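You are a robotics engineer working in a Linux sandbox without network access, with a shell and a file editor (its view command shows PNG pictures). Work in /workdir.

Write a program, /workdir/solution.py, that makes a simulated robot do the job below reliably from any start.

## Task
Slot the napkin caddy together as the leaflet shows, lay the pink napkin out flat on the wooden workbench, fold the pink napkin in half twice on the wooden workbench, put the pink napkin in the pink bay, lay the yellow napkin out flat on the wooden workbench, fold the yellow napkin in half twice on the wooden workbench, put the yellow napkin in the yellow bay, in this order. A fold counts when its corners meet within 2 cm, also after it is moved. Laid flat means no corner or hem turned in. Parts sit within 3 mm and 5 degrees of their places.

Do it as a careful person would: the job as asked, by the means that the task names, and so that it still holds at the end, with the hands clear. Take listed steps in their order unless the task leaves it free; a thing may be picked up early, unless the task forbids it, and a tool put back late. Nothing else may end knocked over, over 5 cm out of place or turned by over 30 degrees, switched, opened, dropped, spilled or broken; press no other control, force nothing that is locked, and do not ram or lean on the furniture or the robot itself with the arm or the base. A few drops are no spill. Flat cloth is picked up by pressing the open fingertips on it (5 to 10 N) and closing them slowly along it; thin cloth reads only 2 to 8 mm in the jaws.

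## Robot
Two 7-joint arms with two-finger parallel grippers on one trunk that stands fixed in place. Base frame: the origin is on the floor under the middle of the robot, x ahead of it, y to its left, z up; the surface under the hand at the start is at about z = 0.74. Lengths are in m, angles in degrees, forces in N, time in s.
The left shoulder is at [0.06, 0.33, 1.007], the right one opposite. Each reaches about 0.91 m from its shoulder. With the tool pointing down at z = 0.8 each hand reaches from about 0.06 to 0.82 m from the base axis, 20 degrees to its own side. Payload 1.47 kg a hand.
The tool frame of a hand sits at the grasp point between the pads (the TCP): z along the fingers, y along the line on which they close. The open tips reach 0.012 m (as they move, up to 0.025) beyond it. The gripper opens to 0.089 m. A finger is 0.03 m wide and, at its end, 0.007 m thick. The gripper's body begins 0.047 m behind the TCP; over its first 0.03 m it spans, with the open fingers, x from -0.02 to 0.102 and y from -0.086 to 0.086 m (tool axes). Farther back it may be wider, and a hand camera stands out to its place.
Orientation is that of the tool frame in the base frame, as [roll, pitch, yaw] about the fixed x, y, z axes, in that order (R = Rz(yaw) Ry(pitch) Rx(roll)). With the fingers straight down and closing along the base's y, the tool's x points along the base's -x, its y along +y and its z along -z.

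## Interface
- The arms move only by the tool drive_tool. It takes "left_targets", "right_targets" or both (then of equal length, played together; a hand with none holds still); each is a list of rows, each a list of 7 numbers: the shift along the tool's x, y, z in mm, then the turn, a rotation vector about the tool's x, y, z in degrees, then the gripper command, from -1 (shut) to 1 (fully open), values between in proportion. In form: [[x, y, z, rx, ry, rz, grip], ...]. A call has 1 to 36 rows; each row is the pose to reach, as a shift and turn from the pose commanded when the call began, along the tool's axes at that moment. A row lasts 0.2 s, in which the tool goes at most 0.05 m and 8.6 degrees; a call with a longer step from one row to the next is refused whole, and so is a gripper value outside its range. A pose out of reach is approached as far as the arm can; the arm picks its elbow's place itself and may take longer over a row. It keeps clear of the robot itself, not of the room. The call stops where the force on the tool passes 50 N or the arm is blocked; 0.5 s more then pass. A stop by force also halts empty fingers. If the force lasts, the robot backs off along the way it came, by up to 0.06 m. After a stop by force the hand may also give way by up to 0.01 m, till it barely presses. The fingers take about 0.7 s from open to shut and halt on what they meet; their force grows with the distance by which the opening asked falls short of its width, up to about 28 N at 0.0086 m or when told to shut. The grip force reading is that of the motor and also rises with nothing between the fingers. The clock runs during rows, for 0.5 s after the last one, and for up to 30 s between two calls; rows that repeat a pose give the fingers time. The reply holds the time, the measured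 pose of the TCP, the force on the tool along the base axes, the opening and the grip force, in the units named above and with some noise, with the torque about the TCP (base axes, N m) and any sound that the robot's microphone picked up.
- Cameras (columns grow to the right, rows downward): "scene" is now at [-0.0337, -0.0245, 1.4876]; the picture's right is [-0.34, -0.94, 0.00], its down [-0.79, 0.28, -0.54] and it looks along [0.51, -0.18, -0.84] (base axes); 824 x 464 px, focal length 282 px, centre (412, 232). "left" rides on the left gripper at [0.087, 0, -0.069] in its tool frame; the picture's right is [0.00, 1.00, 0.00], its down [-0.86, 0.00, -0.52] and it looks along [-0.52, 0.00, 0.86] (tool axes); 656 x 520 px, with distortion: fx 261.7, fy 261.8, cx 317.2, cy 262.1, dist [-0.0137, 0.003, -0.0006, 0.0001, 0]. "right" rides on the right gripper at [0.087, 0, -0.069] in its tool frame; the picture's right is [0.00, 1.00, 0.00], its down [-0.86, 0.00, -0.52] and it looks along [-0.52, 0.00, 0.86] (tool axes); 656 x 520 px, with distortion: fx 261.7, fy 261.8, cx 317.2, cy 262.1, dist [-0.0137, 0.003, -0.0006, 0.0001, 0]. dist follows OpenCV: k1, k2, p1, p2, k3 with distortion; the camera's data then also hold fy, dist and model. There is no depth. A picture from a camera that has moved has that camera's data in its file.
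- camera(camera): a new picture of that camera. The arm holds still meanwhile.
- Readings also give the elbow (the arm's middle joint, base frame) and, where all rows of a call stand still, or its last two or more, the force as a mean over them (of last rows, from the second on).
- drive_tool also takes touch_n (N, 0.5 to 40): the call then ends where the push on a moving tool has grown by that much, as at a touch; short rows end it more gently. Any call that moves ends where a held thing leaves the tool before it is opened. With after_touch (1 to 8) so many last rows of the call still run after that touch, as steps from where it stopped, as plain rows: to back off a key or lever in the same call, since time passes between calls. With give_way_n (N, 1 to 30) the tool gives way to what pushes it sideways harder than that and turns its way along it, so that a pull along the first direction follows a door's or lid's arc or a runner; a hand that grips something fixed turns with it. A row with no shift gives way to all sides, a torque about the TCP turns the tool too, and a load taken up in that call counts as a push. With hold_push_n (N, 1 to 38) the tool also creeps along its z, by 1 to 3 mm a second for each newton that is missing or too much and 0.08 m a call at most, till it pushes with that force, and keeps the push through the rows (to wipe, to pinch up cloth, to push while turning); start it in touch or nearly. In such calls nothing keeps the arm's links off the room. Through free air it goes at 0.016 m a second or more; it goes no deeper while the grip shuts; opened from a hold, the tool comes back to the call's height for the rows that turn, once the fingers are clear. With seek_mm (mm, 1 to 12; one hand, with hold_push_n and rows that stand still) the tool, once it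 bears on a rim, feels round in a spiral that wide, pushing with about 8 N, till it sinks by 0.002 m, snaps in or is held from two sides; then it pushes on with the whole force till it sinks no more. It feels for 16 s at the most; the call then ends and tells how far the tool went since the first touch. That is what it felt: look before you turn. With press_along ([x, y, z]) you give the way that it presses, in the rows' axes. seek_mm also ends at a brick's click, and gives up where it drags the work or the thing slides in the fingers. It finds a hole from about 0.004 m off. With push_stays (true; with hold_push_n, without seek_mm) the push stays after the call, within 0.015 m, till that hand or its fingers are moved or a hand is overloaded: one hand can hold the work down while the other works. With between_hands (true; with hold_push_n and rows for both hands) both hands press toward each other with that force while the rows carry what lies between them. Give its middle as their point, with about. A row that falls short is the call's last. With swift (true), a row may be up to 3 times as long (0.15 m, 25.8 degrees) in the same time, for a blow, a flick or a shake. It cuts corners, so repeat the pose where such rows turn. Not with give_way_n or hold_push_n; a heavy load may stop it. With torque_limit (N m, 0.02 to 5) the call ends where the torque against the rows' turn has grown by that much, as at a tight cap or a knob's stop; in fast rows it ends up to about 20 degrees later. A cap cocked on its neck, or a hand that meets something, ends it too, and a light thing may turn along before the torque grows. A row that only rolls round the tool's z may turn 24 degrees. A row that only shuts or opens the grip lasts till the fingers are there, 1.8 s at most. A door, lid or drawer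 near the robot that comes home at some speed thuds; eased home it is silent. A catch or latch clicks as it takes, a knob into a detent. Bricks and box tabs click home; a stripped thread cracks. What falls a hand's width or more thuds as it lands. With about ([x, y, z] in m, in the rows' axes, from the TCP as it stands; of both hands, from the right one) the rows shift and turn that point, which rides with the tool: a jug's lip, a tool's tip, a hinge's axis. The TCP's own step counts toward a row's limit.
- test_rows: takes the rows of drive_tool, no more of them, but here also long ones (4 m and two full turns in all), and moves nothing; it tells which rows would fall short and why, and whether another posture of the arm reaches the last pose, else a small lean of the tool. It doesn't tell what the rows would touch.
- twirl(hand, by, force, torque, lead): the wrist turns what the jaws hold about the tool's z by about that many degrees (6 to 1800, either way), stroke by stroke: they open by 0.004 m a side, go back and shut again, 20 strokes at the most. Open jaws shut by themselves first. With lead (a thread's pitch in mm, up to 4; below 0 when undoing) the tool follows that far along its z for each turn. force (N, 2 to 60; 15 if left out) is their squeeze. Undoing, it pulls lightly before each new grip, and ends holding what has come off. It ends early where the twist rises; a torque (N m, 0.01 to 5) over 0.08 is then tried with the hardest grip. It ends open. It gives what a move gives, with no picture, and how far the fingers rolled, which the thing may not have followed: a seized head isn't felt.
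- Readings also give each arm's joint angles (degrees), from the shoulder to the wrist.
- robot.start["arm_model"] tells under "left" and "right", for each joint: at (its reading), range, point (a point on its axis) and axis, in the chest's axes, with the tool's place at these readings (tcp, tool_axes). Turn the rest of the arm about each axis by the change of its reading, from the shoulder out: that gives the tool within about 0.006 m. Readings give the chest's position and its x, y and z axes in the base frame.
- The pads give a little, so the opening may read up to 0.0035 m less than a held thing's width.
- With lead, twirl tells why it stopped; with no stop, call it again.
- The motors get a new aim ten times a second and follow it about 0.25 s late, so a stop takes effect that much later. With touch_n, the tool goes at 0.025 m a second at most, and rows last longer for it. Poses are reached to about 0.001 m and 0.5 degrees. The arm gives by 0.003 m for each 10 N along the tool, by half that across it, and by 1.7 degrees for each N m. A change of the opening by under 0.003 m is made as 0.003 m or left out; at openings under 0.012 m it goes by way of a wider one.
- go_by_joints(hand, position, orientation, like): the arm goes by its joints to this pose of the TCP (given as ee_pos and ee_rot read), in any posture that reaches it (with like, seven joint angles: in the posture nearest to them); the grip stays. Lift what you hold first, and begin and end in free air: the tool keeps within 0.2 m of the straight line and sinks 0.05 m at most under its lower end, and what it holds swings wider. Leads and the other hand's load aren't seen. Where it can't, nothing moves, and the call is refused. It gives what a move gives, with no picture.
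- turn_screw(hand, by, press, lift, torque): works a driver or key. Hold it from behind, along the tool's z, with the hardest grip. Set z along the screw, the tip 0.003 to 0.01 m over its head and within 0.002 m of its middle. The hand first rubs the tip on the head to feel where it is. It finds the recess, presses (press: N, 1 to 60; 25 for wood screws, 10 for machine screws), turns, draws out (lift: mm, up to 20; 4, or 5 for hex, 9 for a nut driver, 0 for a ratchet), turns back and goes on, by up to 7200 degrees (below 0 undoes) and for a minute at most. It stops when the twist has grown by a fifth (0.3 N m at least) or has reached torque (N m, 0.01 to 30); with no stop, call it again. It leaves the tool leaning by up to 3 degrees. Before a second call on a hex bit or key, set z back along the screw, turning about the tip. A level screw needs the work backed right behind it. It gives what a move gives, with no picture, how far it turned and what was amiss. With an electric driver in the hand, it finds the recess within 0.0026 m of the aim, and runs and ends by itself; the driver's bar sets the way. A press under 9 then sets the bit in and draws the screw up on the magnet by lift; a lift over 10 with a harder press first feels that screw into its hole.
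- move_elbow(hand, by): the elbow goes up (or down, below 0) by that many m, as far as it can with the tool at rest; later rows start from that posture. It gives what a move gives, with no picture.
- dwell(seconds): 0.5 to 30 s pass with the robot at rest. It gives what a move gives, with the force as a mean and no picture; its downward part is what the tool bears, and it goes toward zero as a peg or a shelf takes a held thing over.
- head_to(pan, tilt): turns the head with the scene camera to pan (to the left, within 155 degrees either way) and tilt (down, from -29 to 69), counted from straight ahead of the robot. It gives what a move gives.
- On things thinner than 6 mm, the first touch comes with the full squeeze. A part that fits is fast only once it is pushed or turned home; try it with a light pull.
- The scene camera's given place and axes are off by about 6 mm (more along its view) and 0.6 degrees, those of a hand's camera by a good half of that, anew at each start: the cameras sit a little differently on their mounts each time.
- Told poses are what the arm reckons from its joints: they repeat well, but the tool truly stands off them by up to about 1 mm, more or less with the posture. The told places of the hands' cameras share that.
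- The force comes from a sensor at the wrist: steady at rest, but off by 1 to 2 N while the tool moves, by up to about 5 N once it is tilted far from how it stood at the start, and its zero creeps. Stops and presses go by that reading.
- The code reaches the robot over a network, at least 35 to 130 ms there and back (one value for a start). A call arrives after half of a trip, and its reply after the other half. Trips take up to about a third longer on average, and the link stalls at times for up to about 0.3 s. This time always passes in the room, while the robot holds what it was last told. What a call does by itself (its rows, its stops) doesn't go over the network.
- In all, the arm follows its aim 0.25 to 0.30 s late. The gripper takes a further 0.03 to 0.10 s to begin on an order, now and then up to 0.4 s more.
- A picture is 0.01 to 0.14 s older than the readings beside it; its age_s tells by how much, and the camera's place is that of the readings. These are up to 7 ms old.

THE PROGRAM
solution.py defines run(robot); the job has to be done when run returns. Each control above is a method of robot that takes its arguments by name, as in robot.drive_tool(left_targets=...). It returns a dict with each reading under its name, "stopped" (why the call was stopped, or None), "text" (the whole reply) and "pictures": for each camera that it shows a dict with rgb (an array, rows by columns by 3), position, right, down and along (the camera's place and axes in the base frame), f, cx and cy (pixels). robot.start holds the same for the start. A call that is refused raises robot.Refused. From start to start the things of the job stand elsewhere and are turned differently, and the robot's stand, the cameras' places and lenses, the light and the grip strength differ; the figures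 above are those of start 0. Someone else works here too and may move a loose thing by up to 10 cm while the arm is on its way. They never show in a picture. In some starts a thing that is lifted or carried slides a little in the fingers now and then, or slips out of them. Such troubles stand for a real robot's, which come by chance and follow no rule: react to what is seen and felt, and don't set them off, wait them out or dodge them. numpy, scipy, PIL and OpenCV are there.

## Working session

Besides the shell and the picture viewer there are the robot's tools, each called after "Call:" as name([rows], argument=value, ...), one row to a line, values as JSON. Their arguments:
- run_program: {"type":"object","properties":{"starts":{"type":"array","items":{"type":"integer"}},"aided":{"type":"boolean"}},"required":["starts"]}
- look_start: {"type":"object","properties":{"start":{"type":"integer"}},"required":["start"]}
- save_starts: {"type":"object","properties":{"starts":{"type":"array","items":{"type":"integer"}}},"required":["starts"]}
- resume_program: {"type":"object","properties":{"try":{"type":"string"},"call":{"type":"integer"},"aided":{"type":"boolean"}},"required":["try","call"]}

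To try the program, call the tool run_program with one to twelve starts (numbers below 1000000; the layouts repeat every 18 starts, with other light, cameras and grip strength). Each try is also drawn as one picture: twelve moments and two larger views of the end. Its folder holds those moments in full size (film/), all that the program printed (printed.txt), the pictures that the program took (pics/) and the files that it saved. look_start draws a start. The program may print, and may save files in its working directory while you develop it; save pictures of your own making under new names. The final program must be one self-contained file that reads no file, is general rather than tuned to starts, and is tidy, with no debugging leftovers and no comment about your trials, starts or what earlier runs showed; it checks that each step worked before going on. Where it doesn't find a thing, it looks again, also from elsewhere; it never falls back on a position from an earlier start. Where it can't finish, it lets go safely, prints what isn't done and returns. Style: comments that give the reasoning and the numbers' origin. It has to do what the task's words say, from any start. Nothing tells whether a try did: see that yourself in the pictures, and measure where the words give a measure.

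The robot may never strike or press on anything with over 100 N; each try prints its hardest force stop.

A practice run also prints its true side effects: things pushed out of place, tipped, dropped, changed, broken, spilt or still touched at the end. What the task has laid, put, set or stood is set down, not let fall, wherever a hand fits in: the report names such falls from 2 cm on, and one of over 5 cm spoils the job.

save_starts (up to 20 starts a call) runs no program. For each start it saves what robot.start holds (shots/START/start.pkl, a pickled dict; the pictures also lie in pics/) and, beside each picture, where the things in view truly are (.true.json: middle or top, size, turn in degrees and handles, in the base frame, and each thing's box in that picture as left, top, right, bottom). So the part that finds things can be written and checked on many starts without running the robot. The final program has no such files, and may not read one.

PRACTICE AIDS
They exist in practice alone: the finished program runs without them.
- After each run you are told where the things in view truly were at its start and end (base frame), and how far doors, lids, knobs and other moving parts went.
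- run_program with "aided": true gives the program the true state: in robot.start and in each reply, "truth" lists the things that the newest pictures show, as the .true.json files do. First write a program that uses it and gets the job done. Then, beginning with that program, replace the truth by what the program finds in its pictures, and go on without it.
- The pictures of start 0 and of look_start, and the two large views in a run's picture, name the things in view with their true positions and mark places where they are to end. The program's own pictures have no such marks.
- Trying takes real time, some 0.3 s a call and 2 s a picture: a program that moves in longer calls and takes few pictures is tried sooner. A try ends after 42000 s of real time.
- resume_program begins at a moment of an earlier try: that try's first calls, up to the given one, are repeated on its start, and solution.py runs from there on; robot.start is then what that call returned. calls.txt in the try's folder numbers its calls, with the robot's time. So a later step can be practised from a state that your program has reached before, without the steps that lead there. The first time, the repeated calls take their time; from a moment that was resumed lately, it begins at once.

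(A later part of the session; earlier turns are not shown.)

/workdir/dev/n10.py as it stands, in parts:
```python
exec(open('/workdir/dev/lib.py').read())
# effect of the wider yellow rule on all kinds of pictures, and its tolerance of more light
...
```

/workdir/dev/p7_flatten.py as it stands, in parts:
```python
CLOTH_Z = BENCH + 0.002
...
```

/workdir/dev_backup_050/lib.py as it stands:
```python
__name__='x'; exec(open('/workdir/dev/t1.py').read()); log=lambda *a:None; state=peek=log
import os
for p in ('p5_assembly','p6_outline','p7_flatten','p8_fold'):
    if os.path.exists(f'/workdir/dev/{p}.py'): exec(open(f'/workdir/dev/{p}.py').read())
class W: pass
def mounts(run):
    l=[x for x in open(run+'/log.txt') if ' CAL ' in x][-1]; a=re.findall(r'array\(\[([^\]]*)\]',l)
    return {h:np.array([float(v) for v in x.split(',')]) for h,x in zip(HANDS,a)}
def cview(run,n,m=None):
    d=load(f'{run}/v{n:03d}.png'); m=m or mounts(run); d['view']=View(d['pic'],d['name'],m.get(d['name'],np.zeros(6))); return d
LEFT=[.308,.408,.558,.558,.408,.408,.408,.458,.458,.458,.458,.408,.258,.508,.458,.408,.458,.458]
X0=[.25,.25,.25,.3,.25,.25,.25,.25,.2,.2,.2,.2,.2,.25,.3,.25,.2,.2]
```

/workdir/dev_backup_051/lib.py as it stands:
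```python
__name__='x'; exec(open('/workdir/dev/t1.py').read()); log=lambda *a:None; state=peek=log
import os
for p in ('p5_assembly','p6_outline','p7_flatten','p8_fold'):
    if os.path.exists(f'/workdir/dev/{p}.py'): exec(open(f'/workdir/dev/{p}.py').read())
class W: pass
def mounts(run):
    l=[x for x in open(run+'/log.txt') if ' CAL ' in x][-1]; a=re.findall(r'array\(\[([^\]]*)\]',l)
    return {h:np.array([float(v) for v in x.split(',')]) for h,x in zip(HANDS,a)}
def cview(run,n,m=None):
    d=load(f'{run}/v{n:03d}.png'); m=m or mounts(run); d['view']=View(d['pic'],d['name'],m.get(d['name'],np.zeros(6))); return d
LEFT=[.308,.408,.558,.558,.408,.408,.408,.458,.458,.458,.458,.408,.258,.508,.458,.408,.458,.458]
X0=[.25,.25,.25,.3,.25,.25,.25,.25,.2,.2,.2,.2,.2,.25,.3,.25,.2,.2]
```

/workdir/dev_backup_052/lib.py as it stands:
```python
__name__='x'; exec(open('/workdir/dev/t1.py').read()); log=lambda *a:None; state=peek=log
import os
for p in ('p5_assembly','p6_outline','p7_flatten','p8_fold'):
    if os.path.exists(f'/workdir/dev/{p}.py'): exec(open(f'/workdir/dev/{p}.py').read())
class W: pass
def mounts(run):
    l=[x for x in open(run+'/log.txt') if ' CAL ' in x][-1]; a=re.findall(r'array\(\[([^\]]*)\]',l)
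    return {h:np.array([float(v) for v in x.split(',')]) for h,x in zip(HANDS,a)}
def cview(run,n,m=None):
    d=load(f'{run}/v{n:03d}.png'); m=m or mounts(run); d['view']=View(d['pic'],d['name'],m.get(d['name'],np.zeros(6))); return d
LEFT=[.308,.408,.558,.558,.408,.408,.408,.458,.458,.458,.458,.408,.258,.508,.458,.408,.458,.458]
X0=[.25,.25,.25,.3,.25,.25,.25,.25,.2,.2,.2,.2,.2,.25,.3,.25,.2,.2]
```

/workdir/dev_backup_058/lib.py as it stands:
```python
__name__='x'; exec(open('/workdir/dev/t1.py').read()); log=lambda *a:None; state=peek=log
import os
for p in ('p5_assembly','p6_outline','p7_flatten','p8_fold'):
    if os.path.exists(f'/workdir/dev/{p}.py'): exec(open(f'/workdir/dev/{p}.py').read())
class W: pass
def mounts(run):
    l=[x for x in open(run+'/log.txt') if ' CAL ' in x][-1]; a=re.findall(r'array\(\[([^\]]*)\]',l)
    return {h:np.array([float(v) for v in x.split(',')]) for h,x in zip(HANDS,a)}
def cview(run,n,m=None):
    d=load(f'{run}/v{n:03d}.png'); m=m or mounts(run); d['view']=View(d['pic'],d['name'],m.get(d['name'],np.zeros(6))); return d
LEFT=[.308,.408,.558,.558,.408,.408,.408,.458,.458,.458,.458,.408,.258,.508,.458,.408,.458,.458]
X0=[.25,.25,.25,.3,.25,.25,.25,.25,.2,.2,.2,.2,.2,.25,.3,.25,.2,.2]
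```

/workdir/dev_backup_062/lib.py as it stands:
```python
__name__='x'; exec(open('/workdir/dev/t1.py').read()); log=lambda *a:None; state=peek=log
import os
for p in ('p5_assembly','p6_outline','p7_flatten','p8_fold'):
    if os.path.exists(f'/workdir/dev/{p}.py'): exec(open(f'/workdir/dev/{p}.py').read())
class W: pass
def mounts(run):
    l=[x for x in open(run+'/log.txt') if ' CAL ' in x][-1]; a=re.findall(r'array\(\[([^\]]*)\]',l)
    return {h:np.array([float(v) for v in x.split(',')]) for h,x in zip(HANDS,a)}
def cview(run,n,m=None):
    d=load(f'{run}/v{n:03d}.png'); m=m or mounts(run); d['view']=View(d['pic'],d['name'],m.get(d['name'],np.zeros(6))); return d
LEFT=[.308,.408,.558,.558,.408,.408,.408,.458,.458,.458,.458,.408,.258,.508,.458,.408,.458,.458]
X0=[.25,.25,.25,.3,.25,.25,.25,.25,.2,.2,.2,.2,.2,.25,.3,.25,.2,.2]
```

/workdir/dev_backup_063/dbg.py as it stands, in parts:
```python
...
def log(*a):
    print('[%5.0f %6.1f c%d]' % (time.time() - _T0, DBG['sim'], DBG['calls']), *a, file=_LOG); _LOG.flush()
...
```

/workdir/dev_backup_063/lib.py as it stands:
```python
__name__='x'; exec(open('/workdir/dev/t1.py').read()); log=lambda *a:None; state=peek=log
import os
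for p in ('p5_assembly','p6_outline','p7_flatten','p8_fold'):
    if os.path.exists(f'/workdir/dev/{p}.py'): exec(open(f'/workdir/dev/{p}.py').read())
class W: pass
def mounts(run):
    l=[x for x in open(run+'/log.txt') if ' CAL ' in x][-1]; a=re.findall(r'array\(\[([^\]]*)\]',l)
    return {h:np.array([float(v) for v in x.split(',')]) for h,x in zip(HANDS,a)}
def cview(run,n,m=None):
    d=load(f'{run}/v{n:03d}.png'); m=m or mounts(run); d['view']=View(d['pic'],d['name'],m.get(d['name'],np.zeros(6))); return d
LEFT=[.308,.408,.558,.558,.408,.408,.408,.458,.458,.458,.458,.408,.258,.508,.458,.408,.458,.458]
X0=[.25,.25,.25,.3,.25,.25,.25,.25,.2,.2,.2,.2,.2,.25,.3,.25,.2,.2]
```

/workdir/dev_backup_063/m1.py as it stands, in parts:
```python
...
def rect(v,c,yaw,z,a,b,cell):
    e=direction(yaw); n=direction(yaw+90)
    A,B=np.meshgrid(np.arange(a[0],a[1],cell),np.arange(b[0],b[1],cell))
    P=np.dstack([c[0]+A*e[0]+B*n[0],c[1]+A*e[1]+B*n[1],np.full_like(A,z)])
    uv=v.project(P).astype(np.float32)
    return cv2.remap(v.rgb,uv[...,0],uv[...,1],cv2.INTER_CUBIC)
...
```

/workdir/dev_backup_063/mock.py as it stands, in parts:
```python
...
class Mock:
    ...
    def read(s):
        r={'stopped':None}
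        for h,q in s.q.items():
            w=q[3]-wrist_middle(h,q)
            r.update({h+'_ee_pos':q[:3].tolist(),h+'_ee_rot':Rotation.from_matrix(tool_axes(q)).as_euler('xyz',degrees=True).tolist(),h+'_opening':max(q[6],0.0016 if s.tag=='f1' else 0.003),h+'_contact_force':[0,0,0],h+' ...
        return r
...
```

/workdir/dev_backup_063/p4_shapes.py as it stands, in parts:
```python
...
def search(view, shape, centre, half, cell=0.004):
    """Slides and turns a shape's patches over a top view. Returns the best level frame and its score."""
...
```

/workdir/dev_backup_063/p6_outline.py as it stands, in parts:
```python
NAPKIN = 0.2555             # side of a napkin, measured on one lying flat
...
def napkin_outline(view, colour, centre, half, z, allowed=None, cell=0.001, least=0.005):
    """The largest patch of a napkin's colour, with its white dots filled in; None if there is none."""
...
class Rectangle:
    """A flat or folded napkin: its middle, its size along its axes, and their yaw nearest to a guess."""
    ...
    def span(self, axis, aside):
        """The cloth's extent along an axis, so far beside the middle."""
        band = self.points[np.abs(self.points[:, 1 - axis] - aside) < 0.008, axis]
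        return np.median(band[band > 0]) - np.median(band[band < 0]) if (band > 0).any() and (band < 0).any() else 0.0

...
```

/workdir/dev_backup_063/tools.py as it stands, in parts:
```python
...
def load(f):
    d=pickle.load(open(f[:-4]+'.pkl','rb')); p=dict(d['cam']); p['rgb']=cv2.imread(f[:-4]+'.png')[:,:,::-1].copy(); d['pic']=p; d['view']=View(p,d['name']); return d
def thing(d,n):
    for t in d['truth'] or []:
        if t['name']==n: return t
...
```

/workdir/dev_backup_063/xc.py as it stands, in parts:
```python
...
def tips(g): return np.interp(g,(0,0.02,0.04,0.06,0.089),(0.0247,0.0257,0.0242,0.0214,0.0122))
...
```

```bash
cd /workdir; cat > dev/o3.py <<'EOF'
exec(open('/workdir/dev/lib.py').read())
L=pickle.load(open('/workdir/dev/n1.pkl','rb')); R=[]; M={}
for r,col,n,ph,t,m in L:
    if ph=='iron': continue
    r='/workdir/'+r; M.setdefault(r,mounts(r)); d=cview(r,n,M[r]); T=thing(d,col+' napkin')
    if T is None: continue
    o=napkin_outline(d['view'],col,np.array(T['centre'][:2]),0.2,CLOTH_Z); S=Rectangle(o,0)
    for k,side in enumerate((1,-1)):
        R.append((r[-3:],col[0],n,k,ph,t[k],m[k],t[k+2],m[k+2],round(1000*(NAPKIN-S.span(0,side*(S.size[1]/2-0.012)))),round(1000*(NAPKIN-(S.tips[k]-S.tips[k+2])[0]))))
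pickle.dump(R,open('/workdir/dev/o3.pkl','wb'))
print('false rejects'); [print(x) for x in R if x[5]>=7 and x[6]<4.5]
print('true rejects'); [print(x) for x in R if x[5]<7 and x[6]<4.5]
print('false accepts'); [print(x) for x in R if x[5]<5 and x[6]>=4.5]
EOF
python3 dev/o3.py
```

```text
false rejects
('168', 'y', 132, 0, 'FLIP', 10, 2, 2, 0, 20, 23)
('168', 'y', 132, 1, 'FLIP', 7, 3, 0, 2, 12, 14)
('169', 'p', 67, 1, 'FLIP', 7, 4, 0, 0, 29, 18)
('169', 'p', 102, 1, 'FLIP', 15, 3, 0, -1, 59, 70)
('169', 'p', 107, 1, 'FLIP', 11, 1, 9, 9, 73, 43)
('169', 'p', 112, 0, 'FLIP', 10, 4, 0, 2, 15, 20)
('170', 'y', 117, 0, 'FLIP', 10, 4, 3, -2, 10, 13)
('170', 'y', 122, 1, 'FLIP', 8, 2, 5, 3, 15, 16)
('171', 'y', 149, 0, 'FLIP', 10, 4, 0, -2, 9, 14)
('171', 'y', 149, 1, 'FLIP', 10, 2, 0, -2, 13, 15)
('171', 'y', 164, 0, 'FLIP', 10, 4, 0, -2, 9, 13)
('171', 'y', 164, 1, 'FLIP', 10, 4, 0, -3, 14, 17)
('171', 'y', 169, 1, 'FLIP', 12, 4, 0, -2, 13, 15)
('171', 'y', 174, 0, 'FLIP', 10, 2, 0, -2, 8, 14)
('171', 'y', 174, 1, 'FLIP', 9, 1, 0, -1, 16, 19)
('171', 'y', 179, 1, 'FLIP', 11, 2, 0, -3, 15, 17)
('171', 'y', 184, 0, 'FLIP', 10, 3, 0, -1, 10, 14)
('172', 'p', 142, 1, 'FLIP', 8, 0, 3, 2, 12, 13)
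('172', 'p', 157, 1, 'FLIP', 9, 2, 2, 2, 11, 14)
('172', 'p', 172, 1, 'FLIP', 9, 1, 2, 4, 11, 13)
('174', 'y', 82, 1, 'FLIP', 10, 4, 4, 2, 13, 16)
('174', 'y', 137, 0, 'FLIP', 9, 0, 11, 11, 21, 23)
('174', 'y', 142, 1, 'FLIP', 7, 4, 10, 8, 14, 13)
('174', 'y', 147, 0, 'FLIP', 9, 1, 1, -1, 4, 11)
('174', 'y', 173, 1, 'FLIP', 9, 3, 0, 1, 10, 12)
('174', 'y', 178, 0, 'FLIP', 9, 4, 0, 5, 11, 18)
('175', 'y', 88, 0, 'FLIP', 10, 1, 0, -2, 15, 17)
('175', 'y', 99, 0, 'FLIP', 10, 2, 0, -2, 14, 17)
('175', 'y', 139, 1, 'FLIP', 8, 2, 15, 12, 7, 14)
('176', 'p', 42, 1, 'FLIP', 11, 4, 1, 0, 14, 15)
('176', 'y', 116, 0, 'FLIP', 10, 4, 20, 19, 19, 22)
('177', 'p', 85, 0, 'FLIP', 10, 2, 14, 11, 12, 15)
('177', 'p', 90, 0, 'FLIP', 10, 4, 0, 0, 12, 16)
('178', 'p', 72, 0, 'FLIP', 11, 4, 1, 2, 8, 16)
('178', 'p', 83, 0, 'FLIP', 10, 3, 0, -1, 10, 15)
('178', 'p', 83, 1, 'FLIP', 10, 4, 7, 5, 13, 16)
('178', 'p', 99, 1, 'FLIP', 10, 4, 13, 0, 21, 12)
('178', 'y', 180, 0, 'FLIP', 8, 1, 0, -2, 14, 17)
('179', 'y', 150, 1, 'FLIP', 10, 3, 0, -2, 13, 16)
('179', 'y', 165, 0, 'FLIP', 23, 1, 0, -4, 44, 42)
('179', 'y', 170, 0, 'FLIP', 7, 2, 6, 4, 6, 15)
('179', 'y', 180, 0, 'FLIP', 9, 4, 6, 6, 10, 15)
('179', 'y', 195, 0, 'FLIP', 11, 4, 0, -1, 15, 18)
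true rejects
('169', 'p', 45, 0, 'FLIP', 0, 0, 0, -3, 5, 8)
('169', 'p', 50, 1, 'STR', 0, -2, 12, 9, 3, 5)
('169', 'p', 55, 0, 'FLIP', 0, 1, 11, 9, 16, 15)
('169', 'p', 117, 1, 'STR', 4, 4, 0, 4, 41, 10)
('169', 'p', 122, 0, 'FLIP', 0, 0, 18, 5, 15, 24)
('169', 'p', 128, 0, 'FLIP', 1, -4, 1, 0, 63, 31)
('169', 'p', 128, 1, 'FLIP', 0, 0, 8, 9, -1, 2)
('169', 'p', 134, 0, 'FLIP', 0, -1, 18, 16, 17, 20)
('169', 'p', 139, 0, 'FLIP', 4, 1, 0, -1, 60, 30)
('170', 'p', 42, 0, 'STR', 0, 2, 4, 4, 6, 8)
('170', 'p', 47, 0, 'FLIP', 1, 1, 13, 11, 8, 11)
('170', 'y', 98, 0, 'FLIP', 4, 4, 9, 7, 4, 9)
('170', 'y', 98, 1, 'FLIP', 0, 2, 8, 7, 32, 6)
('171', 'p', 55, 0, 'FLIP', 0, -1, 0, -3, 3, 6)
('171', 'p', 70, 0, 'FLIP', 0, -2, 0, -4, 10, 8)
('171', 'p', 85, 0, 'FLIP', 0, 0, 0, -3, 5, 8)
('171', 'p', 100, 0, 'FLIP', 6, 4, 0, -4, 2, 3)
('172', 'p', 58, 1, 'STR', 0, 2, 21, 4, 32, 18)
('172', 'p', 68, 1, 'STR', 6, 3, 22, 6, 33, 19)
('172', 'p', 99, 1, 'sp', 0, -2, 7, 7, 3, 9)
('172', 'p', 105, 0, 'FLIP', 0, 1, 20, 22, 2, 6)
('172', 'p', 111, 0, 'FLIP', 0, -2, 2, 1, 11, 6)
('173', 'y', 91, 0, 'STR', 0, 0, 0, 0, 4, 7)
('174', 'p', 41, 0, 'STR', 1, 1, 0, 1, 47, 51)
('174', 'y', 77, 0, 'STR', 0, 2, 1, 2, 6, 8)
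('174', 'y', 77, 1, 'STR', 4, 0, 0, -1, 12, 15)
('174', 'y', 187, 0, 'sp', 0, -2, 0, 0, 13, 7)
('174', 'y', 187, 1, 'sp', 0, 0, 9, 8, 10, 14)
('174', 'y', 197, 0, 'FLIP', 0, 0, 11, 10, 6, 10)
('174', 'y', 203, 1, 'FLIP', 3, 4, 0, 5, 7, 6)
('175', 'y', 134, 0, 'FLIP', 0, 1, 11, 8, 18, 18)
('175', 'y', 134, 1, 'FLIP', 0, 0, 12, 11, 13, 12)
('176', 'p', 47, 0, 'FLIP', 0, -2, 0, -2, 3, 6)
('176', 'y', 121, 0, 'FLIP', 0, -1, 0, 0, 13, 10)
('176', 'y', 121, 1, 'FLIP', 0, 0, 10, 6, 10, 13)
('177', 'p', 104, 0, 'FLIP', 0, 0, 10, 10, 10, 9)
('177', 'p', 109, 1, 'FLIP', 0, 1, 5, 6, 5, 10)
('177', 'p', 116, 0, 'sp', 1, 2, 1, 0, 10, 17)
('177', 'p', 116, 1, 'sp', 1, 0, 9, 7, 1, 4)
('177', 'p', 122, 0, 'FLIP', 1, 4, 7, 6, 4, 6)
('178', 'p', 77, 0, 'FLIP', 2, 0, 0, 2, 3, 10)
('179', 'p', 44, 0, 'FLIP', 0, -1, 0, 1, 5, 9)
('179', 'y', 100, 1, 'FLIP', 4, 2, 0, -4, 12, 14)
('179', 'y', 134, 1, 'FLIP', 0, -2, 7, 5, 5, 10)
('179', 'y', 150, 0, 'FLIP', 0, -1, 0, -3, 4, 6)
('179', 'y', 175, 0, 'FLIP', 0, 1, 0, 2, 7, 16)
('179', 'y', 185, 1, 'FLIP', 0, -1, 0, 5, 31, 5)
('179', 'y', 204, 0, 'FLIP', 0, 4, 15, 14, 14, 19)
false accepts
('168', 'y', 109, 0, 'STR', 0, 11, 0, -3, 16, 14)
('168', 'y', 114, 1, 'FLIP', 4, 9, 0, 7, 20, 23)
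('169', 'p', 50, 0, 'STR', 0, 8, 6, 7, 28, 22)
('169', 'p', 117, 0, 'STR', 0, 18, 12, 7, 29, 28)
('170', 'p', 42, 1, 'STR', 1, 5, 0, -2, 9, 13)
('170', 'p', 52, 1, 'STR', 0, 9, 13, 4, 16, 12)
('172', 'p', 43, 0, 'STR', 0, 7, 18, 4, 33, 44)
('172', 'p', 53, 0, 'STR', 0, 7, 20, 3, 54, 62)
('172', 'p', 63, 0, 'STR', 0, 6, 21, 5, 33, 32)
('172', 'p', 73, 0, 'STR', 0, 14, 22, 8, 61, 55)
('173', 'y', 91, 1, 'STR', 0, 14, 13, 7, 33, 31)
('173', 'y', 96, 0, 'STR', 0, 10, 13, 7, 24, 28)
('173', 'y', 96, 1, 'STR', 0, 10, 2, 0, 18, 22)
('174', 'p', 41, 1, 'STR', -1, 15, 0, -3, 29, 27)
('174', 'y', 87, 0, 'STR', 2, 10, 3, 0, 13, 12)
('174', 'y', 132, 0, 'STR', 2, 8, 0, -4, 11, 16)
('174', 'y', 147, 1, 'FLIP', 0, 5, 11, 8, 10, 11)
('174', 'y', 152, 1, 'FLIP', 0, 13, 3, -3, 22, 21)
('174', 'y', 192, 0, 'STR', 0, 5, 10, 10, 9, 15)
('174', 'y', 192, 1, 'STR', 0, 8, 2, 1, 11, 15)
('175', 'y', 139, 0, 'FLIP', 2, 9, 10, 8, 16, 20)
('176', 'y', 81, 0, 'STR', 0, 16, 0, 0, 52, 60)
('176', 'y', 81, 1, 'STR', 0, 8, 0, 0, 45, 17)
('177', 'p', 42, 0, 'FLIP', 2, 8, 0, -1, 25, 27)
('177', 'p', 90, 1, 'FLIP', 0, 7, 0, 6, 22, 4)
('177', 'p', 97, 0, 'STR', 0, 8, 16, 14, 21, 20)
('178', 'p', 77, 1, 'FLIP', 3, 5, 0, -2, 6, 9)
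('178', 'p', 88, 1, 'FLIP', 1, 6, 0, 3, 26, 8)
('178', 'p', 144, 1, 'STR', 0, 13, 0, -1, 53, 39)
('179', 'p', 50, 0, 'STR', 0, 7, 15, 11, 16, 16)
('179', 'p', 50, 1, 'STR', 0, 8, 4, 4, 15, 14)
('179', 'p', 55, 0, 'STR', 0, 8, 0, 0, 11, 12)
('179', 'p', 55, 1, 'STR', 0, 12, 9, 4, 17, 20)
('179', 'y', 204, 1, 'FLIP', 0, 9, 14, 11, 14, 21)
```

```bash
cd /workdir; python3 - <<'EOF'
import pickle,numpy as np
R=pickle.load(open('dev/o3.pkl','rb'))
print('lips',sorted(x[10] for x in R if x[4]=='FLIP' and x[5]>=7))
print('none',sorted(x[10] for x in R if x[4]=='FLIP' and x[5]<5))
print('mid',sorted(x[10] for x in R if x[4]=='FLIP' and 5<=x[5]<7))
EOF
cat dev/k1.py; python3 dev/k1.py 'runs/063*'; for r in runs/063*; do tail -n1 $r/log.txt | cut -c1-22; done
```

```text
lips [1, 2, 4, 7, 7, 8, 8, 8, 8, 8, 9, 9, 9, 9, 10, 10, 10, 10, 11, 11, 11, 11, 11, 11, 11, 11, 11, 12, 12, 12, 12, 12, 12, 12, 12, 12, 12, 12, 12, 12, 12, 12, 12, 13, 13, 13, 13, 13, 13, 13, 13, 13, 13, 13, 13, 13, 13, 13, 13, 13, 13, 13, 14, 14, 14, 14, 14, 14, 14, 14, 14, 14, 14, 14, 14, 14, 14, 14, 14, 14, 14, 14, 14, 14, 14, 15, 15, 15, 15, 15, 15, 15, 15, 15, 15, 15, 15, 15, 15, 15, 15, 15, 15, 15, 15, 15, 15, 15, 15, 15, 15, 16, 16, 16, 16, 16, 16, 16, 16, 16, 16, 16, 16, 16, 16, 16, 16, 16, 16, 16, 16, 16, 16, 17, 17, 17, 17, 17, 17, 17, 17, 17, 17, 17, 17, 17, 17, 17, 17, 17, 18, 18, 18, 18, 18, 18, 18, 18, 18, 18, 18, 18, 19, 19, 19, 19, 19, 19, 19, 20, 20, 20, 20, 20, 20, 20, 21, 22, 22, 22, 23, 23, 23, 23, 23, 23, 24, 24, 24, 25, 25, 25, 25, 25, 26, 30, 40, 42, 42, 43, 70]
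none [2, 4, 5, 6, 6, 6, 6, 6, 6, 6, 6, 8, 8, 8, 8, 9, 9, 9, 9, 10, 10, 10, 10, 10, 11, 11, 12, 13, 14, 15, 16, 18, 19, 20, 20, 21, 21, 23, 24, 27, 30, 31]
mid [3, 9, 26]
import re,glob,sys,ast
import numpy as np
for f in sorted(sum((glob.glob(a+'/log.txt') for a in sys.argv[1:]),[])):
    order=None; out=''
    for l in open(f):
        m=re.search(r'STATE (FLAT|FOLD1|FOLD2|LOW2|INBAY) .*(\[\[.*\]\])',l)
        if not m: continue
        c=np.array(ast.literal_eval(m[2]))
        if m[1]=='FLAT':
            far=np.argsort(-c[:,0]); o=sorted(far[:2],key=lambda i:-c[i,1])+sorted(far[2:],key=lambda i:-c[i,1]); order=[o[3],o[1],o[0],o[2]]
            if out: print(out)
            out=f[5:8]+' '+f[14:17]
            continue
        c=c[order]*1000; d=(c-c[0]).round().astype(int)
        sp=max(np.linalg.norm(a-b) for a in c for b in c); s2=max(np.linalg.norm((a-b)[:2]) for a in c for b in c)
        if m[1]=='FOLD1': out+=' F1 BD%s AC%s'%(d[1].tolist(),(d[2]-d[3]).tolist())
        elif m[1]!='LOW2': out+=' |%s z%d %s %.0f/%.0f'%(m[1][0:2],c[0,2]-741,' '.join(','.join(map(str,x)) for x in d[1:]),sp,s2)
    if out: print(out.replace(', ',','))
063 168 F1 BD[-3, -3, 1] AC[-3, 3, 0] |FO z2 -3,-3,1 4,-7,3 4,1,4 9/8 |IN z12 3,-5,-1 -1,-5,-4 6,5,-4 12/12
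063 168 F1 BD[-3, 1, 1] AC[0, 1, 1] |FO z0 -3,2,0 0,0,1 -2,4,2 5/4 |IN z13 -2,-1,-1 -4,0,-5 -8,-6,-5 11/10 |IN z13 -2,-1,-1 -4,0,-5 -8,-6,-5 11/10
063 168 F1 BD[0, 1, 1] AC[-3, 4, 5]
063 168
063 169 F1 BD[-2,-7,6] AC[-2,-4,3] |FO z0 0,-6,7 1,-5,8 4,-5,15 16/6 |IN z17 1,-12,-4 9,-9,-6 9,-9,-9 16/13 |IN z17 1,-12,-4 9,-9,-6 9,-9,-9 16/13
063 170 F1 BD[4, 5, 8] AC[-4, 1, 3] |FO z0 4,3,4 2,1,6 5,9,14 17/10 |IN z21 -4,1,-12 5,1,-13 7,6,-13 16/12
063 170 F1 BD[2,0,10] AC[0,-5,3] |FO z0 1,1,5 -1,4,10 -2,1,12 12/4
063 171 F1 BD[-4, 6, -3] AC[-9, -11, 5] |FO z2 -3,6,-1 -2,10,7 9,0,15 21/15 |IN z17 1,2,1 7,9,-8 5,1,-9 14/11
063 171 F1 BD[-2,1,0] AC[-2,0,7] |FO z0 -2,2,0 2,0,5 8,7,18 21/11 |IN z21 -5,-1,-2 -5,1,-10 -6,-7,-13 16/9
063 172
063 172
063 172 F1 BD[-2,0,6] AC[0,-2,1] |FO z0 -2,1,2 0,2,3 3,0,11 11/5 |IN z23 8,-4,-10 14,-1,-14 13,1,-15 20/14
063 173 F1 BD[-1,-3,1] AC[-1,-1,2] |FO z4 0,-2,1 1,-4,2 4,-3,10 11/5 |IN z20 -3,2,-4 -6,1,-10 -7,1,-12 14/7
063 174 F1 BD[-5, -4, 1] AC[1, 0, 3] |FO z0 -4,-3,2 0,0,4 -3,1,7 8/5 |IN z15 4,-2,1 3,-2,-5 14,1,-7 16/14
063 174 F1 BD[-3, 1, 9] AC[-4, 5, 2] |FO z0 -3,0,3 -5,0,4 0,7,8 11/9 |IN z21 -2,2,-11 -5,2,-12 -5,-3,-13 14/6 |IN z21 -2,2,-11 -5,2,-12 -5,-3,-13 14/6
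063 174
063 174
063 175 F1 BD[1, 4, 1] AC[-1, 1, 0] |FO z0 3,2,1 1,1,6 0,8,7 11/8 |IN z28 4,-5,-13 11,-5,-20 17,4,-20 27/17
063 175 F1 BD[0, 3, 1] AC[-1, -2, 0] |FO z0 0,3,2 5,3,6 11,5,16 20/12
063 175 F1 BD[-1,-3,1] AC[-3,-4,-1] |FO z3 0,-1,2 -3,4,3 -1,1,2 6/6 |IN z18 -1,6,-7 -3,3,-7 -5,3,-8 10/6
063 176 F1 BD[0, 0, 1] AC[-4, -3, -1] |FO z0 0,0,1 1,2,4 2,3,5 6/4 |IN z21 7,5,0 10,3,-12 12,6,-13 19/13
063 176 F1 BD[-2, -3, 2] AC[-9, 2, 0] |FO z2 -1,-2,1 1,0,2 10,4,4 13/13 |IN z14 -4,2,-1 -5,-3,-6 2,-4,-6 10/8 |IN z14 -4,2,-1 -5,-3,-6 2,-4,-6 10/8
063 176 F1 BD[1,-2,1] AC[-4,0,1] |FO z2 1,-2,1 -1,4,1 2,6,2 8/8 |IN z10 -2,4,-1 -4,-1,-2 -5,-4,-2 9/9
063 177
063 177 F1 BD[0, -1, 1] AC[-2, 4, 0] |FO z0 0,0,1 -1,0,5 -1,6,10 12/6 |IN z17 1,-1,-6 10,3,-9 11,10,-9 17/15 |IN z17 1,-1,-6 10,3,-9 11,10,-9 17/15
063 177
063 177 F1 BD[-2,-4,3] AC[-2,-4,1] |FO z0 -1,-4,3 5,-7,4 4,-5,5 9/9 |IN z21 4,-5,-7 -2,-8,-8 9,-1,-9 13/13
063 178 F1 BD[1, -1, 0] AC[-2, 7, 2] |FO z0 2,0,1 -2,2,1 -1,11,3 12/11 |IN z12 -3,-2,-2 3,-1,-2 11,11,-4 19/19 |IN z12 -3,-2,-2 3,-1,-2 11,11,-4 19/19
063 178 F1 BD[0, -1, 1] AC[-3, 0, 3] |FO z0 0,-1,1 -3,1,1 0,4,12 13/5 |IN z14 -2,-2,0 3,-2,-2 14,7,-6 19/18 |IN z14 -2,-2,0 3,-2,-2 14,7,-6 19/18
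063 178 F1 BD[3, -1, 0] AC[-3, 0, 1] |FO z1 3,-2,1 1,0,6 4,7,15 17/9 |IN z11 -1,0,-1 2,1,-2 10,7,-3 13/13
063 178 F1 BD[-1,3,2] AC[0,0,1] |FO z0 0,3,2 5,2,5 8,6,14 17/10 |IN z21 -3,0,-6 2,1,-10 -3,-6,-14 16/9
063 179 F1 BD[0, -5, 2] AC[-3, -7, 1] |FO z2 2,-6,2 2,-3,4 3,-5,4 7/6 |IN z17 4,-8,-6 6,-6,-9 14,0,-6 15/14 |IN z17 4,-8,-6 6,-6,-9 14,0,-6 15/14
063 179 F1 BD[1, -4, 0] AC[-1, -3, 2] |FO z3 1,-3,1 -1,-2,3 2,-3,11 12/4 |IN z15 2,5,0 -2,6,-4 -7,4,-7 11/9 |IN z15 2,5,0 -2,6,-4 -7,4,-7 11/9
063 179
[13445 3030.7 c1683]  
[13631 3044.3 c1628]  
[12975 3013.9 c1714]  
[11115 2757.7 c1533]  
[13310 3008.7 c1603]  
[ 9287 2004.5 c1084]  
[12914 3039.1 c1699]  
[11196 2372.2 c1315]  
[ 8455 1855.9 c994]   
[14532 3018.1 c1577]  
[12790 2685.8 c1501]  
[13013 3023.8 c1687]  
```

```bash
cd /workdir; cat > dev/o4.py <<'EOF'
import re,glob,sys,ast
import numpy as np
for f in sorted(sum((glob.glob(a+'/log.txt') for a in sys.argv[1:]),[])):
    L=open(f).read().split('\n'); pic=0; order=None
    for i,l in enumerate(L):
        if ' pic v' in l: pic=int(re.search(r'v(\d+)',l)[1])
        m=re.search(r'STATE (FLAT|FOLD2|INBAY) .*(\[\[.*\]\])',l)
        if not m: continue
        c=np.array(ast.literal_eval(m[2]))
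        if m[1]=='FLAT':
            far=np.argsort(-c[:,0]); o=sorted(far[:2],key=lambda i:-c[i,1])+sorted(far[2:],key=lambda i:-c[i,1]); order=[o[3],o[1],o[0],o[2]]; z0=(c[order,2]*1000-741).round().astype(int).tolist(); first=True; continue
        c=c[order]*1000; sp=max(np.linalg.norm(a-b) for a in c for b in c); s2=max(np.linalg.norm((a-b)[:2]) for a in c for b in c)
        if m[1]=='FOLD2': f2='%.0f/%.0f'%(sp,s2); continue
        if not first: continue
        first=False
        nxt=' '.join(L[i+1:i+5]); sh=re.search(r'(?:true shade|shade bay) (\d+)',nxt); rect=re.search(r'RECT .*?\] (\S+) (\[.*?\]) (\[.*?\]) (\S+) (\S+)',nxt)
        print(f[5:8],f[14:17],'v%d'%pic,'flat DBAC',z0,'f2',f2,'bay z',(c[:,2]-748).round().astype(int).tolist(),'%.0f/%.0f'%(sp,s2),'shade',sh and sh[1],rect and ' '.join(rect.groups()[1:]))
EOF
python3 dev/o4.py 'runs/056*' 'runs/058*' 'runs/063*'
```

```text
056 132 v60 flat DBAC [0, 6, 9, 0] f2 14/13 bay z [3, 1, 2, 1] 13/13 shade None [131.8 131.3] [7.  4.3 7.4 1.4] 2.9 5.0
056 132 v82 flat DBAC [0, 9, 9, 3] f2 16/15 bay z [3, 2, 1, 1] 9/9 shade None [132.3 129.4] [2.  4.9 7.7 7.4] 2.1 4.6
056 133 v64 flat DBAC [0, 12, 12, 0] f2 26/18 bay z [8, 3, 1, 1] 12/11 shade None [131.8 132.2] [4.8 1.5 0.9 5.5] 9.6 4.2
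056 133 v90 flat DBAC [0, 9, 10, 0] f2 16/11 bay z [15, 4, 3, 1] 14/9 shade None [131.2 131. ] [5.3 2.3 5.4 9.4] 2.1 6.2
056 134 v78 flat DBAC [0, 13, 11, 14] f2 17/16 bay z [15, 12, 1, 1] 17/9 shade None [128.1 131.4] [2.6 0.4 4.7 3.3] 3.7 3.6
056 134 v101 flat DBAC [0, 9, 10, 0] f2 14/13 bay z [9, 4, 1, 1] 15/12 shade None [127.3 119.1] [2.  4.3 6.5 6.5] 8.4 5.1
056 136 v60 flat DBAC [2, 0, 10, 3] f2 35/35 bay z [9, 2, 1, 1] 40/40 shade None [132.  129.5] [0.5 4.8 0.9 5.2] 2.4 4.0
056 136 v104 flat DBAC [4, 4, 9, 0] f2 17/15 bay z [8, 1, 1, 1] 13/11 shade None [130.6 126.4] [4.  6.4 4.6 7.1] 3.9 5.4
056 138 v83 flat DBAC [0, 16, 5, 8] f2 17/16 bay z [7, 8, 2, 1] 13/13 shade None [133.7 129.9] [ 0.3  1.5  4.5 11.7] 8.4 7.2
056 139 v59 flat DBAC [2, 10, 0, 0] f2 16/13 bay z [9, 5, 2, 1] 9/7 shade None [129.8 125.9] [0.6 0.6 6.  4.8] 9.6 2.9
056 139 v94 flat DBAC [9, 0, 6, 9] f2 21/21 bay z [6, 2, 2, 1] 17/17 shade None [131.4 126.8] [ 4.   2.9  1.4 14.8] 3.6 7.6
056 140 v62 flat DBAC [3, 9, 5, 0] f2 18/14 bay z [7, 8, 2, 1] 10/8 shade None [129.9 129.9] [1.2 1.3 0.8 0.6] 2.0 1.9
056 140 v84 flat DBAC [7, 9, 10, 3] f2 18/17 bay z [3, 2, 1, 1] 10/10 shade None [130.8 129.1] [5.  3.2 6.7 6. ] 3.8 5.8
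056 143 v72 flat DBAC [0, 14, 9, 3] f2 12/9 bay z [12, 6, 3, 1] 13/7 shade None [128.9 127. ] [0.4 2.1 4.7 5.4] 2.3 3.4
058 156 v67 flat DBAC [14, 10, 9, 0] f2 17/14 bay z [4, 2, 1, 1] 9/9 shade None [126.9 125. ] [0.5 1.4 4.3 1.8] 4.9 2.6
058 156 v127 flat DBAC [0, 11, 12, 3] f2 8/4 bay z [13, 5, 1, 1] 21/19 shade None [128.  126.5] [5.  7.6 2.8 3.1] 3.4 7.6
058 157 v69 flat DBAC [0, 8, 9, 4] f2 13/13 bay z [13, 6, 1, 2] 17/16 shade None [128.4 129.5] [0.5 7.4 5.2 1.6] 5.0 4.5
058 157 v102 flat DBAC [0, 6, 10, 0] f2 20/13 bay z [12, 7, 1, 1] 13/7 shade None [129.3 129.7] [3.6 3.2 2.6 6.3] 3.0 3.9
058 158 v78 flat DBAC [5, 5, 11, 1] f2 7/6 bay z [9, 3, 1, 1] 10/10 shade None [132.5 130.3] [0.7 6.4 0.5 2.9] 1.5 4.5
058 158 v105 flat DBAC [6, 10, 11, 9] f2 17/16 bay z [4, 3, 1, 1] 10/10 shade None [127.3 130.1] [0.5 2.  1.3 7.9] 2.8 4.7
058 159 v63 flat DBAC [6, 10, 10, 0] f2 10/10 bay z [5, 4, 1, 1] 12/12 shade None [129.8 126.8] [3.4 7.6 4.7 2.4] 5.4 5.7
058 159 v103 flat DBAC [3, 10, 10, 0] f2 25/22 bay z [10, 9, 1, 1] 12/9 shade None [130.7 130.9] [4.7 3.5 3.7 7.2] 2.3 3.9
058 160 v89 flat DBAC [8, 5, 9, 5] f2 9/9 bay z [5, 2, 3, 2] 8/8 shade None [130.9 124.3] [1.2 2.3 3.5 0.9] 5.9 4.4
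058 160 v125 flat DBAC [7, 5, 11, 0] f2 13/10 bay z [7, 6, 2, 1] 8/6 shade None [130.9 132.4] [4.9 5.2 0.3 9. ] 1.9 5.8
058 162 v71 flat DBAC [0, 7, 9, 5] f2 9/7 bay z [9, 5, 5, 4] 11/10 shade None [132.4 132.8] [8.7 3.4 2.9 0.8] 2.3 5.6
058 162 v155 flat DBAC [8, 15, 9, 8] f2 10/7 bay z [9, 8, 1, 1] 9/5 shade None [127.8 129.6] [0.4 1.8 1.6 4.6] 3.8 3.2
058 165 v96 flat DBAC [5, 12, 8, 0] f2 19/15 bay z [7, 6, 3, 0] 14/12 shade None [132.6 127.4] [5.3 7.5 0.8 5.9] 3.5 5.9
058 165 v123 flat DBAC [4, 9, 9, 0] f2 20/11 bay z [9, 6, 1, 1] 10/8 shade None [129.5 127.7] [1.7 5.7 2.7 4.7] 2.7 6.0
058 167 v101 flat DBAC [0, 9, 9, 9] f2 9/9 bay z [20, 6, 1, 1] 24/17 shade None [127.8 131.5] [0.5 3.4 2.2 1.9] 5.4 7.3
058 167 v140 flat DBAC [2, 8, 10, 0] f2 11/9 bay z [7, 5, 5, 1] 8/7 shade None [130.7 131. ] [7.2 0.5 1.1 6.8] 6.2 9.8
063 168 v68 flat DBAC [4, 9, 9, 0] f2 9/8 bay z [5, 4, 1, 1] 12/12 shade 7 [128.  127.9] [0.3 4.7 0.9 2.2] 2.6 2.1
063 168 v99 flat DBAC [0, 9, 9, 3] f2 5/4 bay z [6, 5, 1, 1] 11/10 shade 7 [129.2 128.1] [4.5 1.6 1.2 5.3] 2.2 3.0
063 169 v96 flat DBAC [4, 9, 10, 0] f2 16/6 bay z [10, 6, 4, 1] 16/13 shade 29 [129.8 128.6] [0.4 5.7 1.3 2. ] 2.3 3.0
063 170 v88 flat DBAC [0, 4, 9, 0] f2 17/10 bay z [14, 2, 1, 1] 16/12 shade 15 [135.  126.4] [ 0.2 11.1  1.   4.4] 2.8 5.0
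063 171 v132 flat DBAC [3, 10, 4, 0] f2 21/15 bay z [10, 11, 2, 1] 14/11 shade 9 [125.9 125.9] [0.2 0.9 1.9 3.8] 12.4 2.7
063 171 v205 flat DBAC [0, 12, 5, 0] f2 21/11 bay z [14, 12, 4, 1] 16/9 shade 12 [127.1 129.8] [4.6 3.  2.3 6.8] 7.6 4.6
063 172 v201 flat DBAC [0, 7, 9, 0] f2 11/5 bay z [16, 6, 2, 1] 20/14 shade 24 [131.5 126.9] [3.1 4.9 2.7 2.7] 3.3 2.9
063 173 v78 flat DBAC [5, 9, 10, 0] f2 11/5 bay z [13, 9, 3, 1] 14/7 shade 9 [131.8 127.1] [0.8 2.  5.7 3.9] 10.1 3.4
063 174 v72 flat DBAC [12, 10, 9, 0] f2 8/5 bay z [8, 9, 3, 1] 16/14 shade 15 [134.2 129. ] [0.5 7.  7.4 1.7] 4.1 4.9
063 174 v116 flat DBAC [0, 5, 7, 8] f2 11/9 bay z [14, 3, 2, 1] 14/6 shade 12 [129.3 126.4] [2.1 1.4 6.6 4.6] 3.3 3.1
063 175 v69 flat DBAC [0, 10, 8, 0] f2 11/8 bay z [21, 8, 1, 1] 27/17 shade 9 [132.2 126.8] [0.7 6.2 0.4 4.9] 3.1 3.6
063 175 v163 flat DBAC [6, 1, 10, 9] f2 6/6 bay z [11, 4, 4, 3] 10/6 shade 15 [130.  126.3] [2.9 2.5 6.6 7. ] 3.8 5.2
063 176 v76 flat DBAC [0, 13, 9, 1] f2 6/4 bay z [14, 14, 2, 1] 19/13 shade 6 [127.6 129.5] [1.2 3.5 0.6 3.1] 3.2 2.1
063 176 v110 flat DBAC [8, 9, 10, 2] f2 13/13 bay z [7, 6, 1, 1] 10/8 shade 10 [128.6 128.8] [2.7 1.7 1.9 5.2] 2.2 3.0
063 176 v150 flat DBAC [6, 8, 10, 5] f2 8/8 bay z [3, 2, 1, 1] 9/9 shade 11 [126.6 129.3] [5.8 1.4 6.  5. ] 1.6 4.4
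063 177 v79 flat DBAC [0, 10, 10, 0] f2 12/6 bay z [10, 4, 1, 1] 17/15 shade 42 [137.4 127.2] [5.2 8.4 4.8 4.9] 1.5 6.8
063 177 v151 flat DBAC [0, 7, 8, 6] f2 9/9 bay z [14, 7, 6, 5] 13/13 shade 6 [130.9 128.4] [1.5 9.2 1.  4.1] 9.5 4.9
063 178 v67 flat DBAC [4, 10, 8, 3] f2 12/11 bay z [5, 3, 3, 1] 19/19 shade None [134.8 129.1] [ 2.1 16.3  3.   2.9] 5.1 6.6
063 178 v140 flat DBAC [5, 10, 9, 0] f2 13/5 bay z [7, 7, 5, 1] 19/18 shade 47 [137.5 126.4] [ 0.7 13.4  3.7  4.2] 3.2 6.4
063 178 v174 flat DBAC [8, 13, 10, 0] f2 17/9 bay z [4, 3, 2, 1] 13/13 shade 22 [136.5 127.8] [ 5.1 12.1  1.8  4.2] 2.6 6.7
063 178 v210 flat DBAC [0, 9, 9, 0] f2 17/10 bay z [14, 8, 4, 0] 16/9 shade 8 [127.7 130. ] [4.3 1.8 2.9 3.3] 1.9 2.7
063 179 v84 flat DBAC [10, 6, 9, 9] f2 7/6 bay z [10, 4, 1, 4] 15/14 shade 26 [130.9 132. ] [2.  5.3 5.9 6.9] 5.0 6.4
063 179 v129 flat DBAC [6, 10, 9, 0] f2 12/4 bay z [8, 8, 4, 1] 11/9 shade 13 [132.6 127.4] [1.7 5.1 4.4 5.5] 9.5 7.2
```

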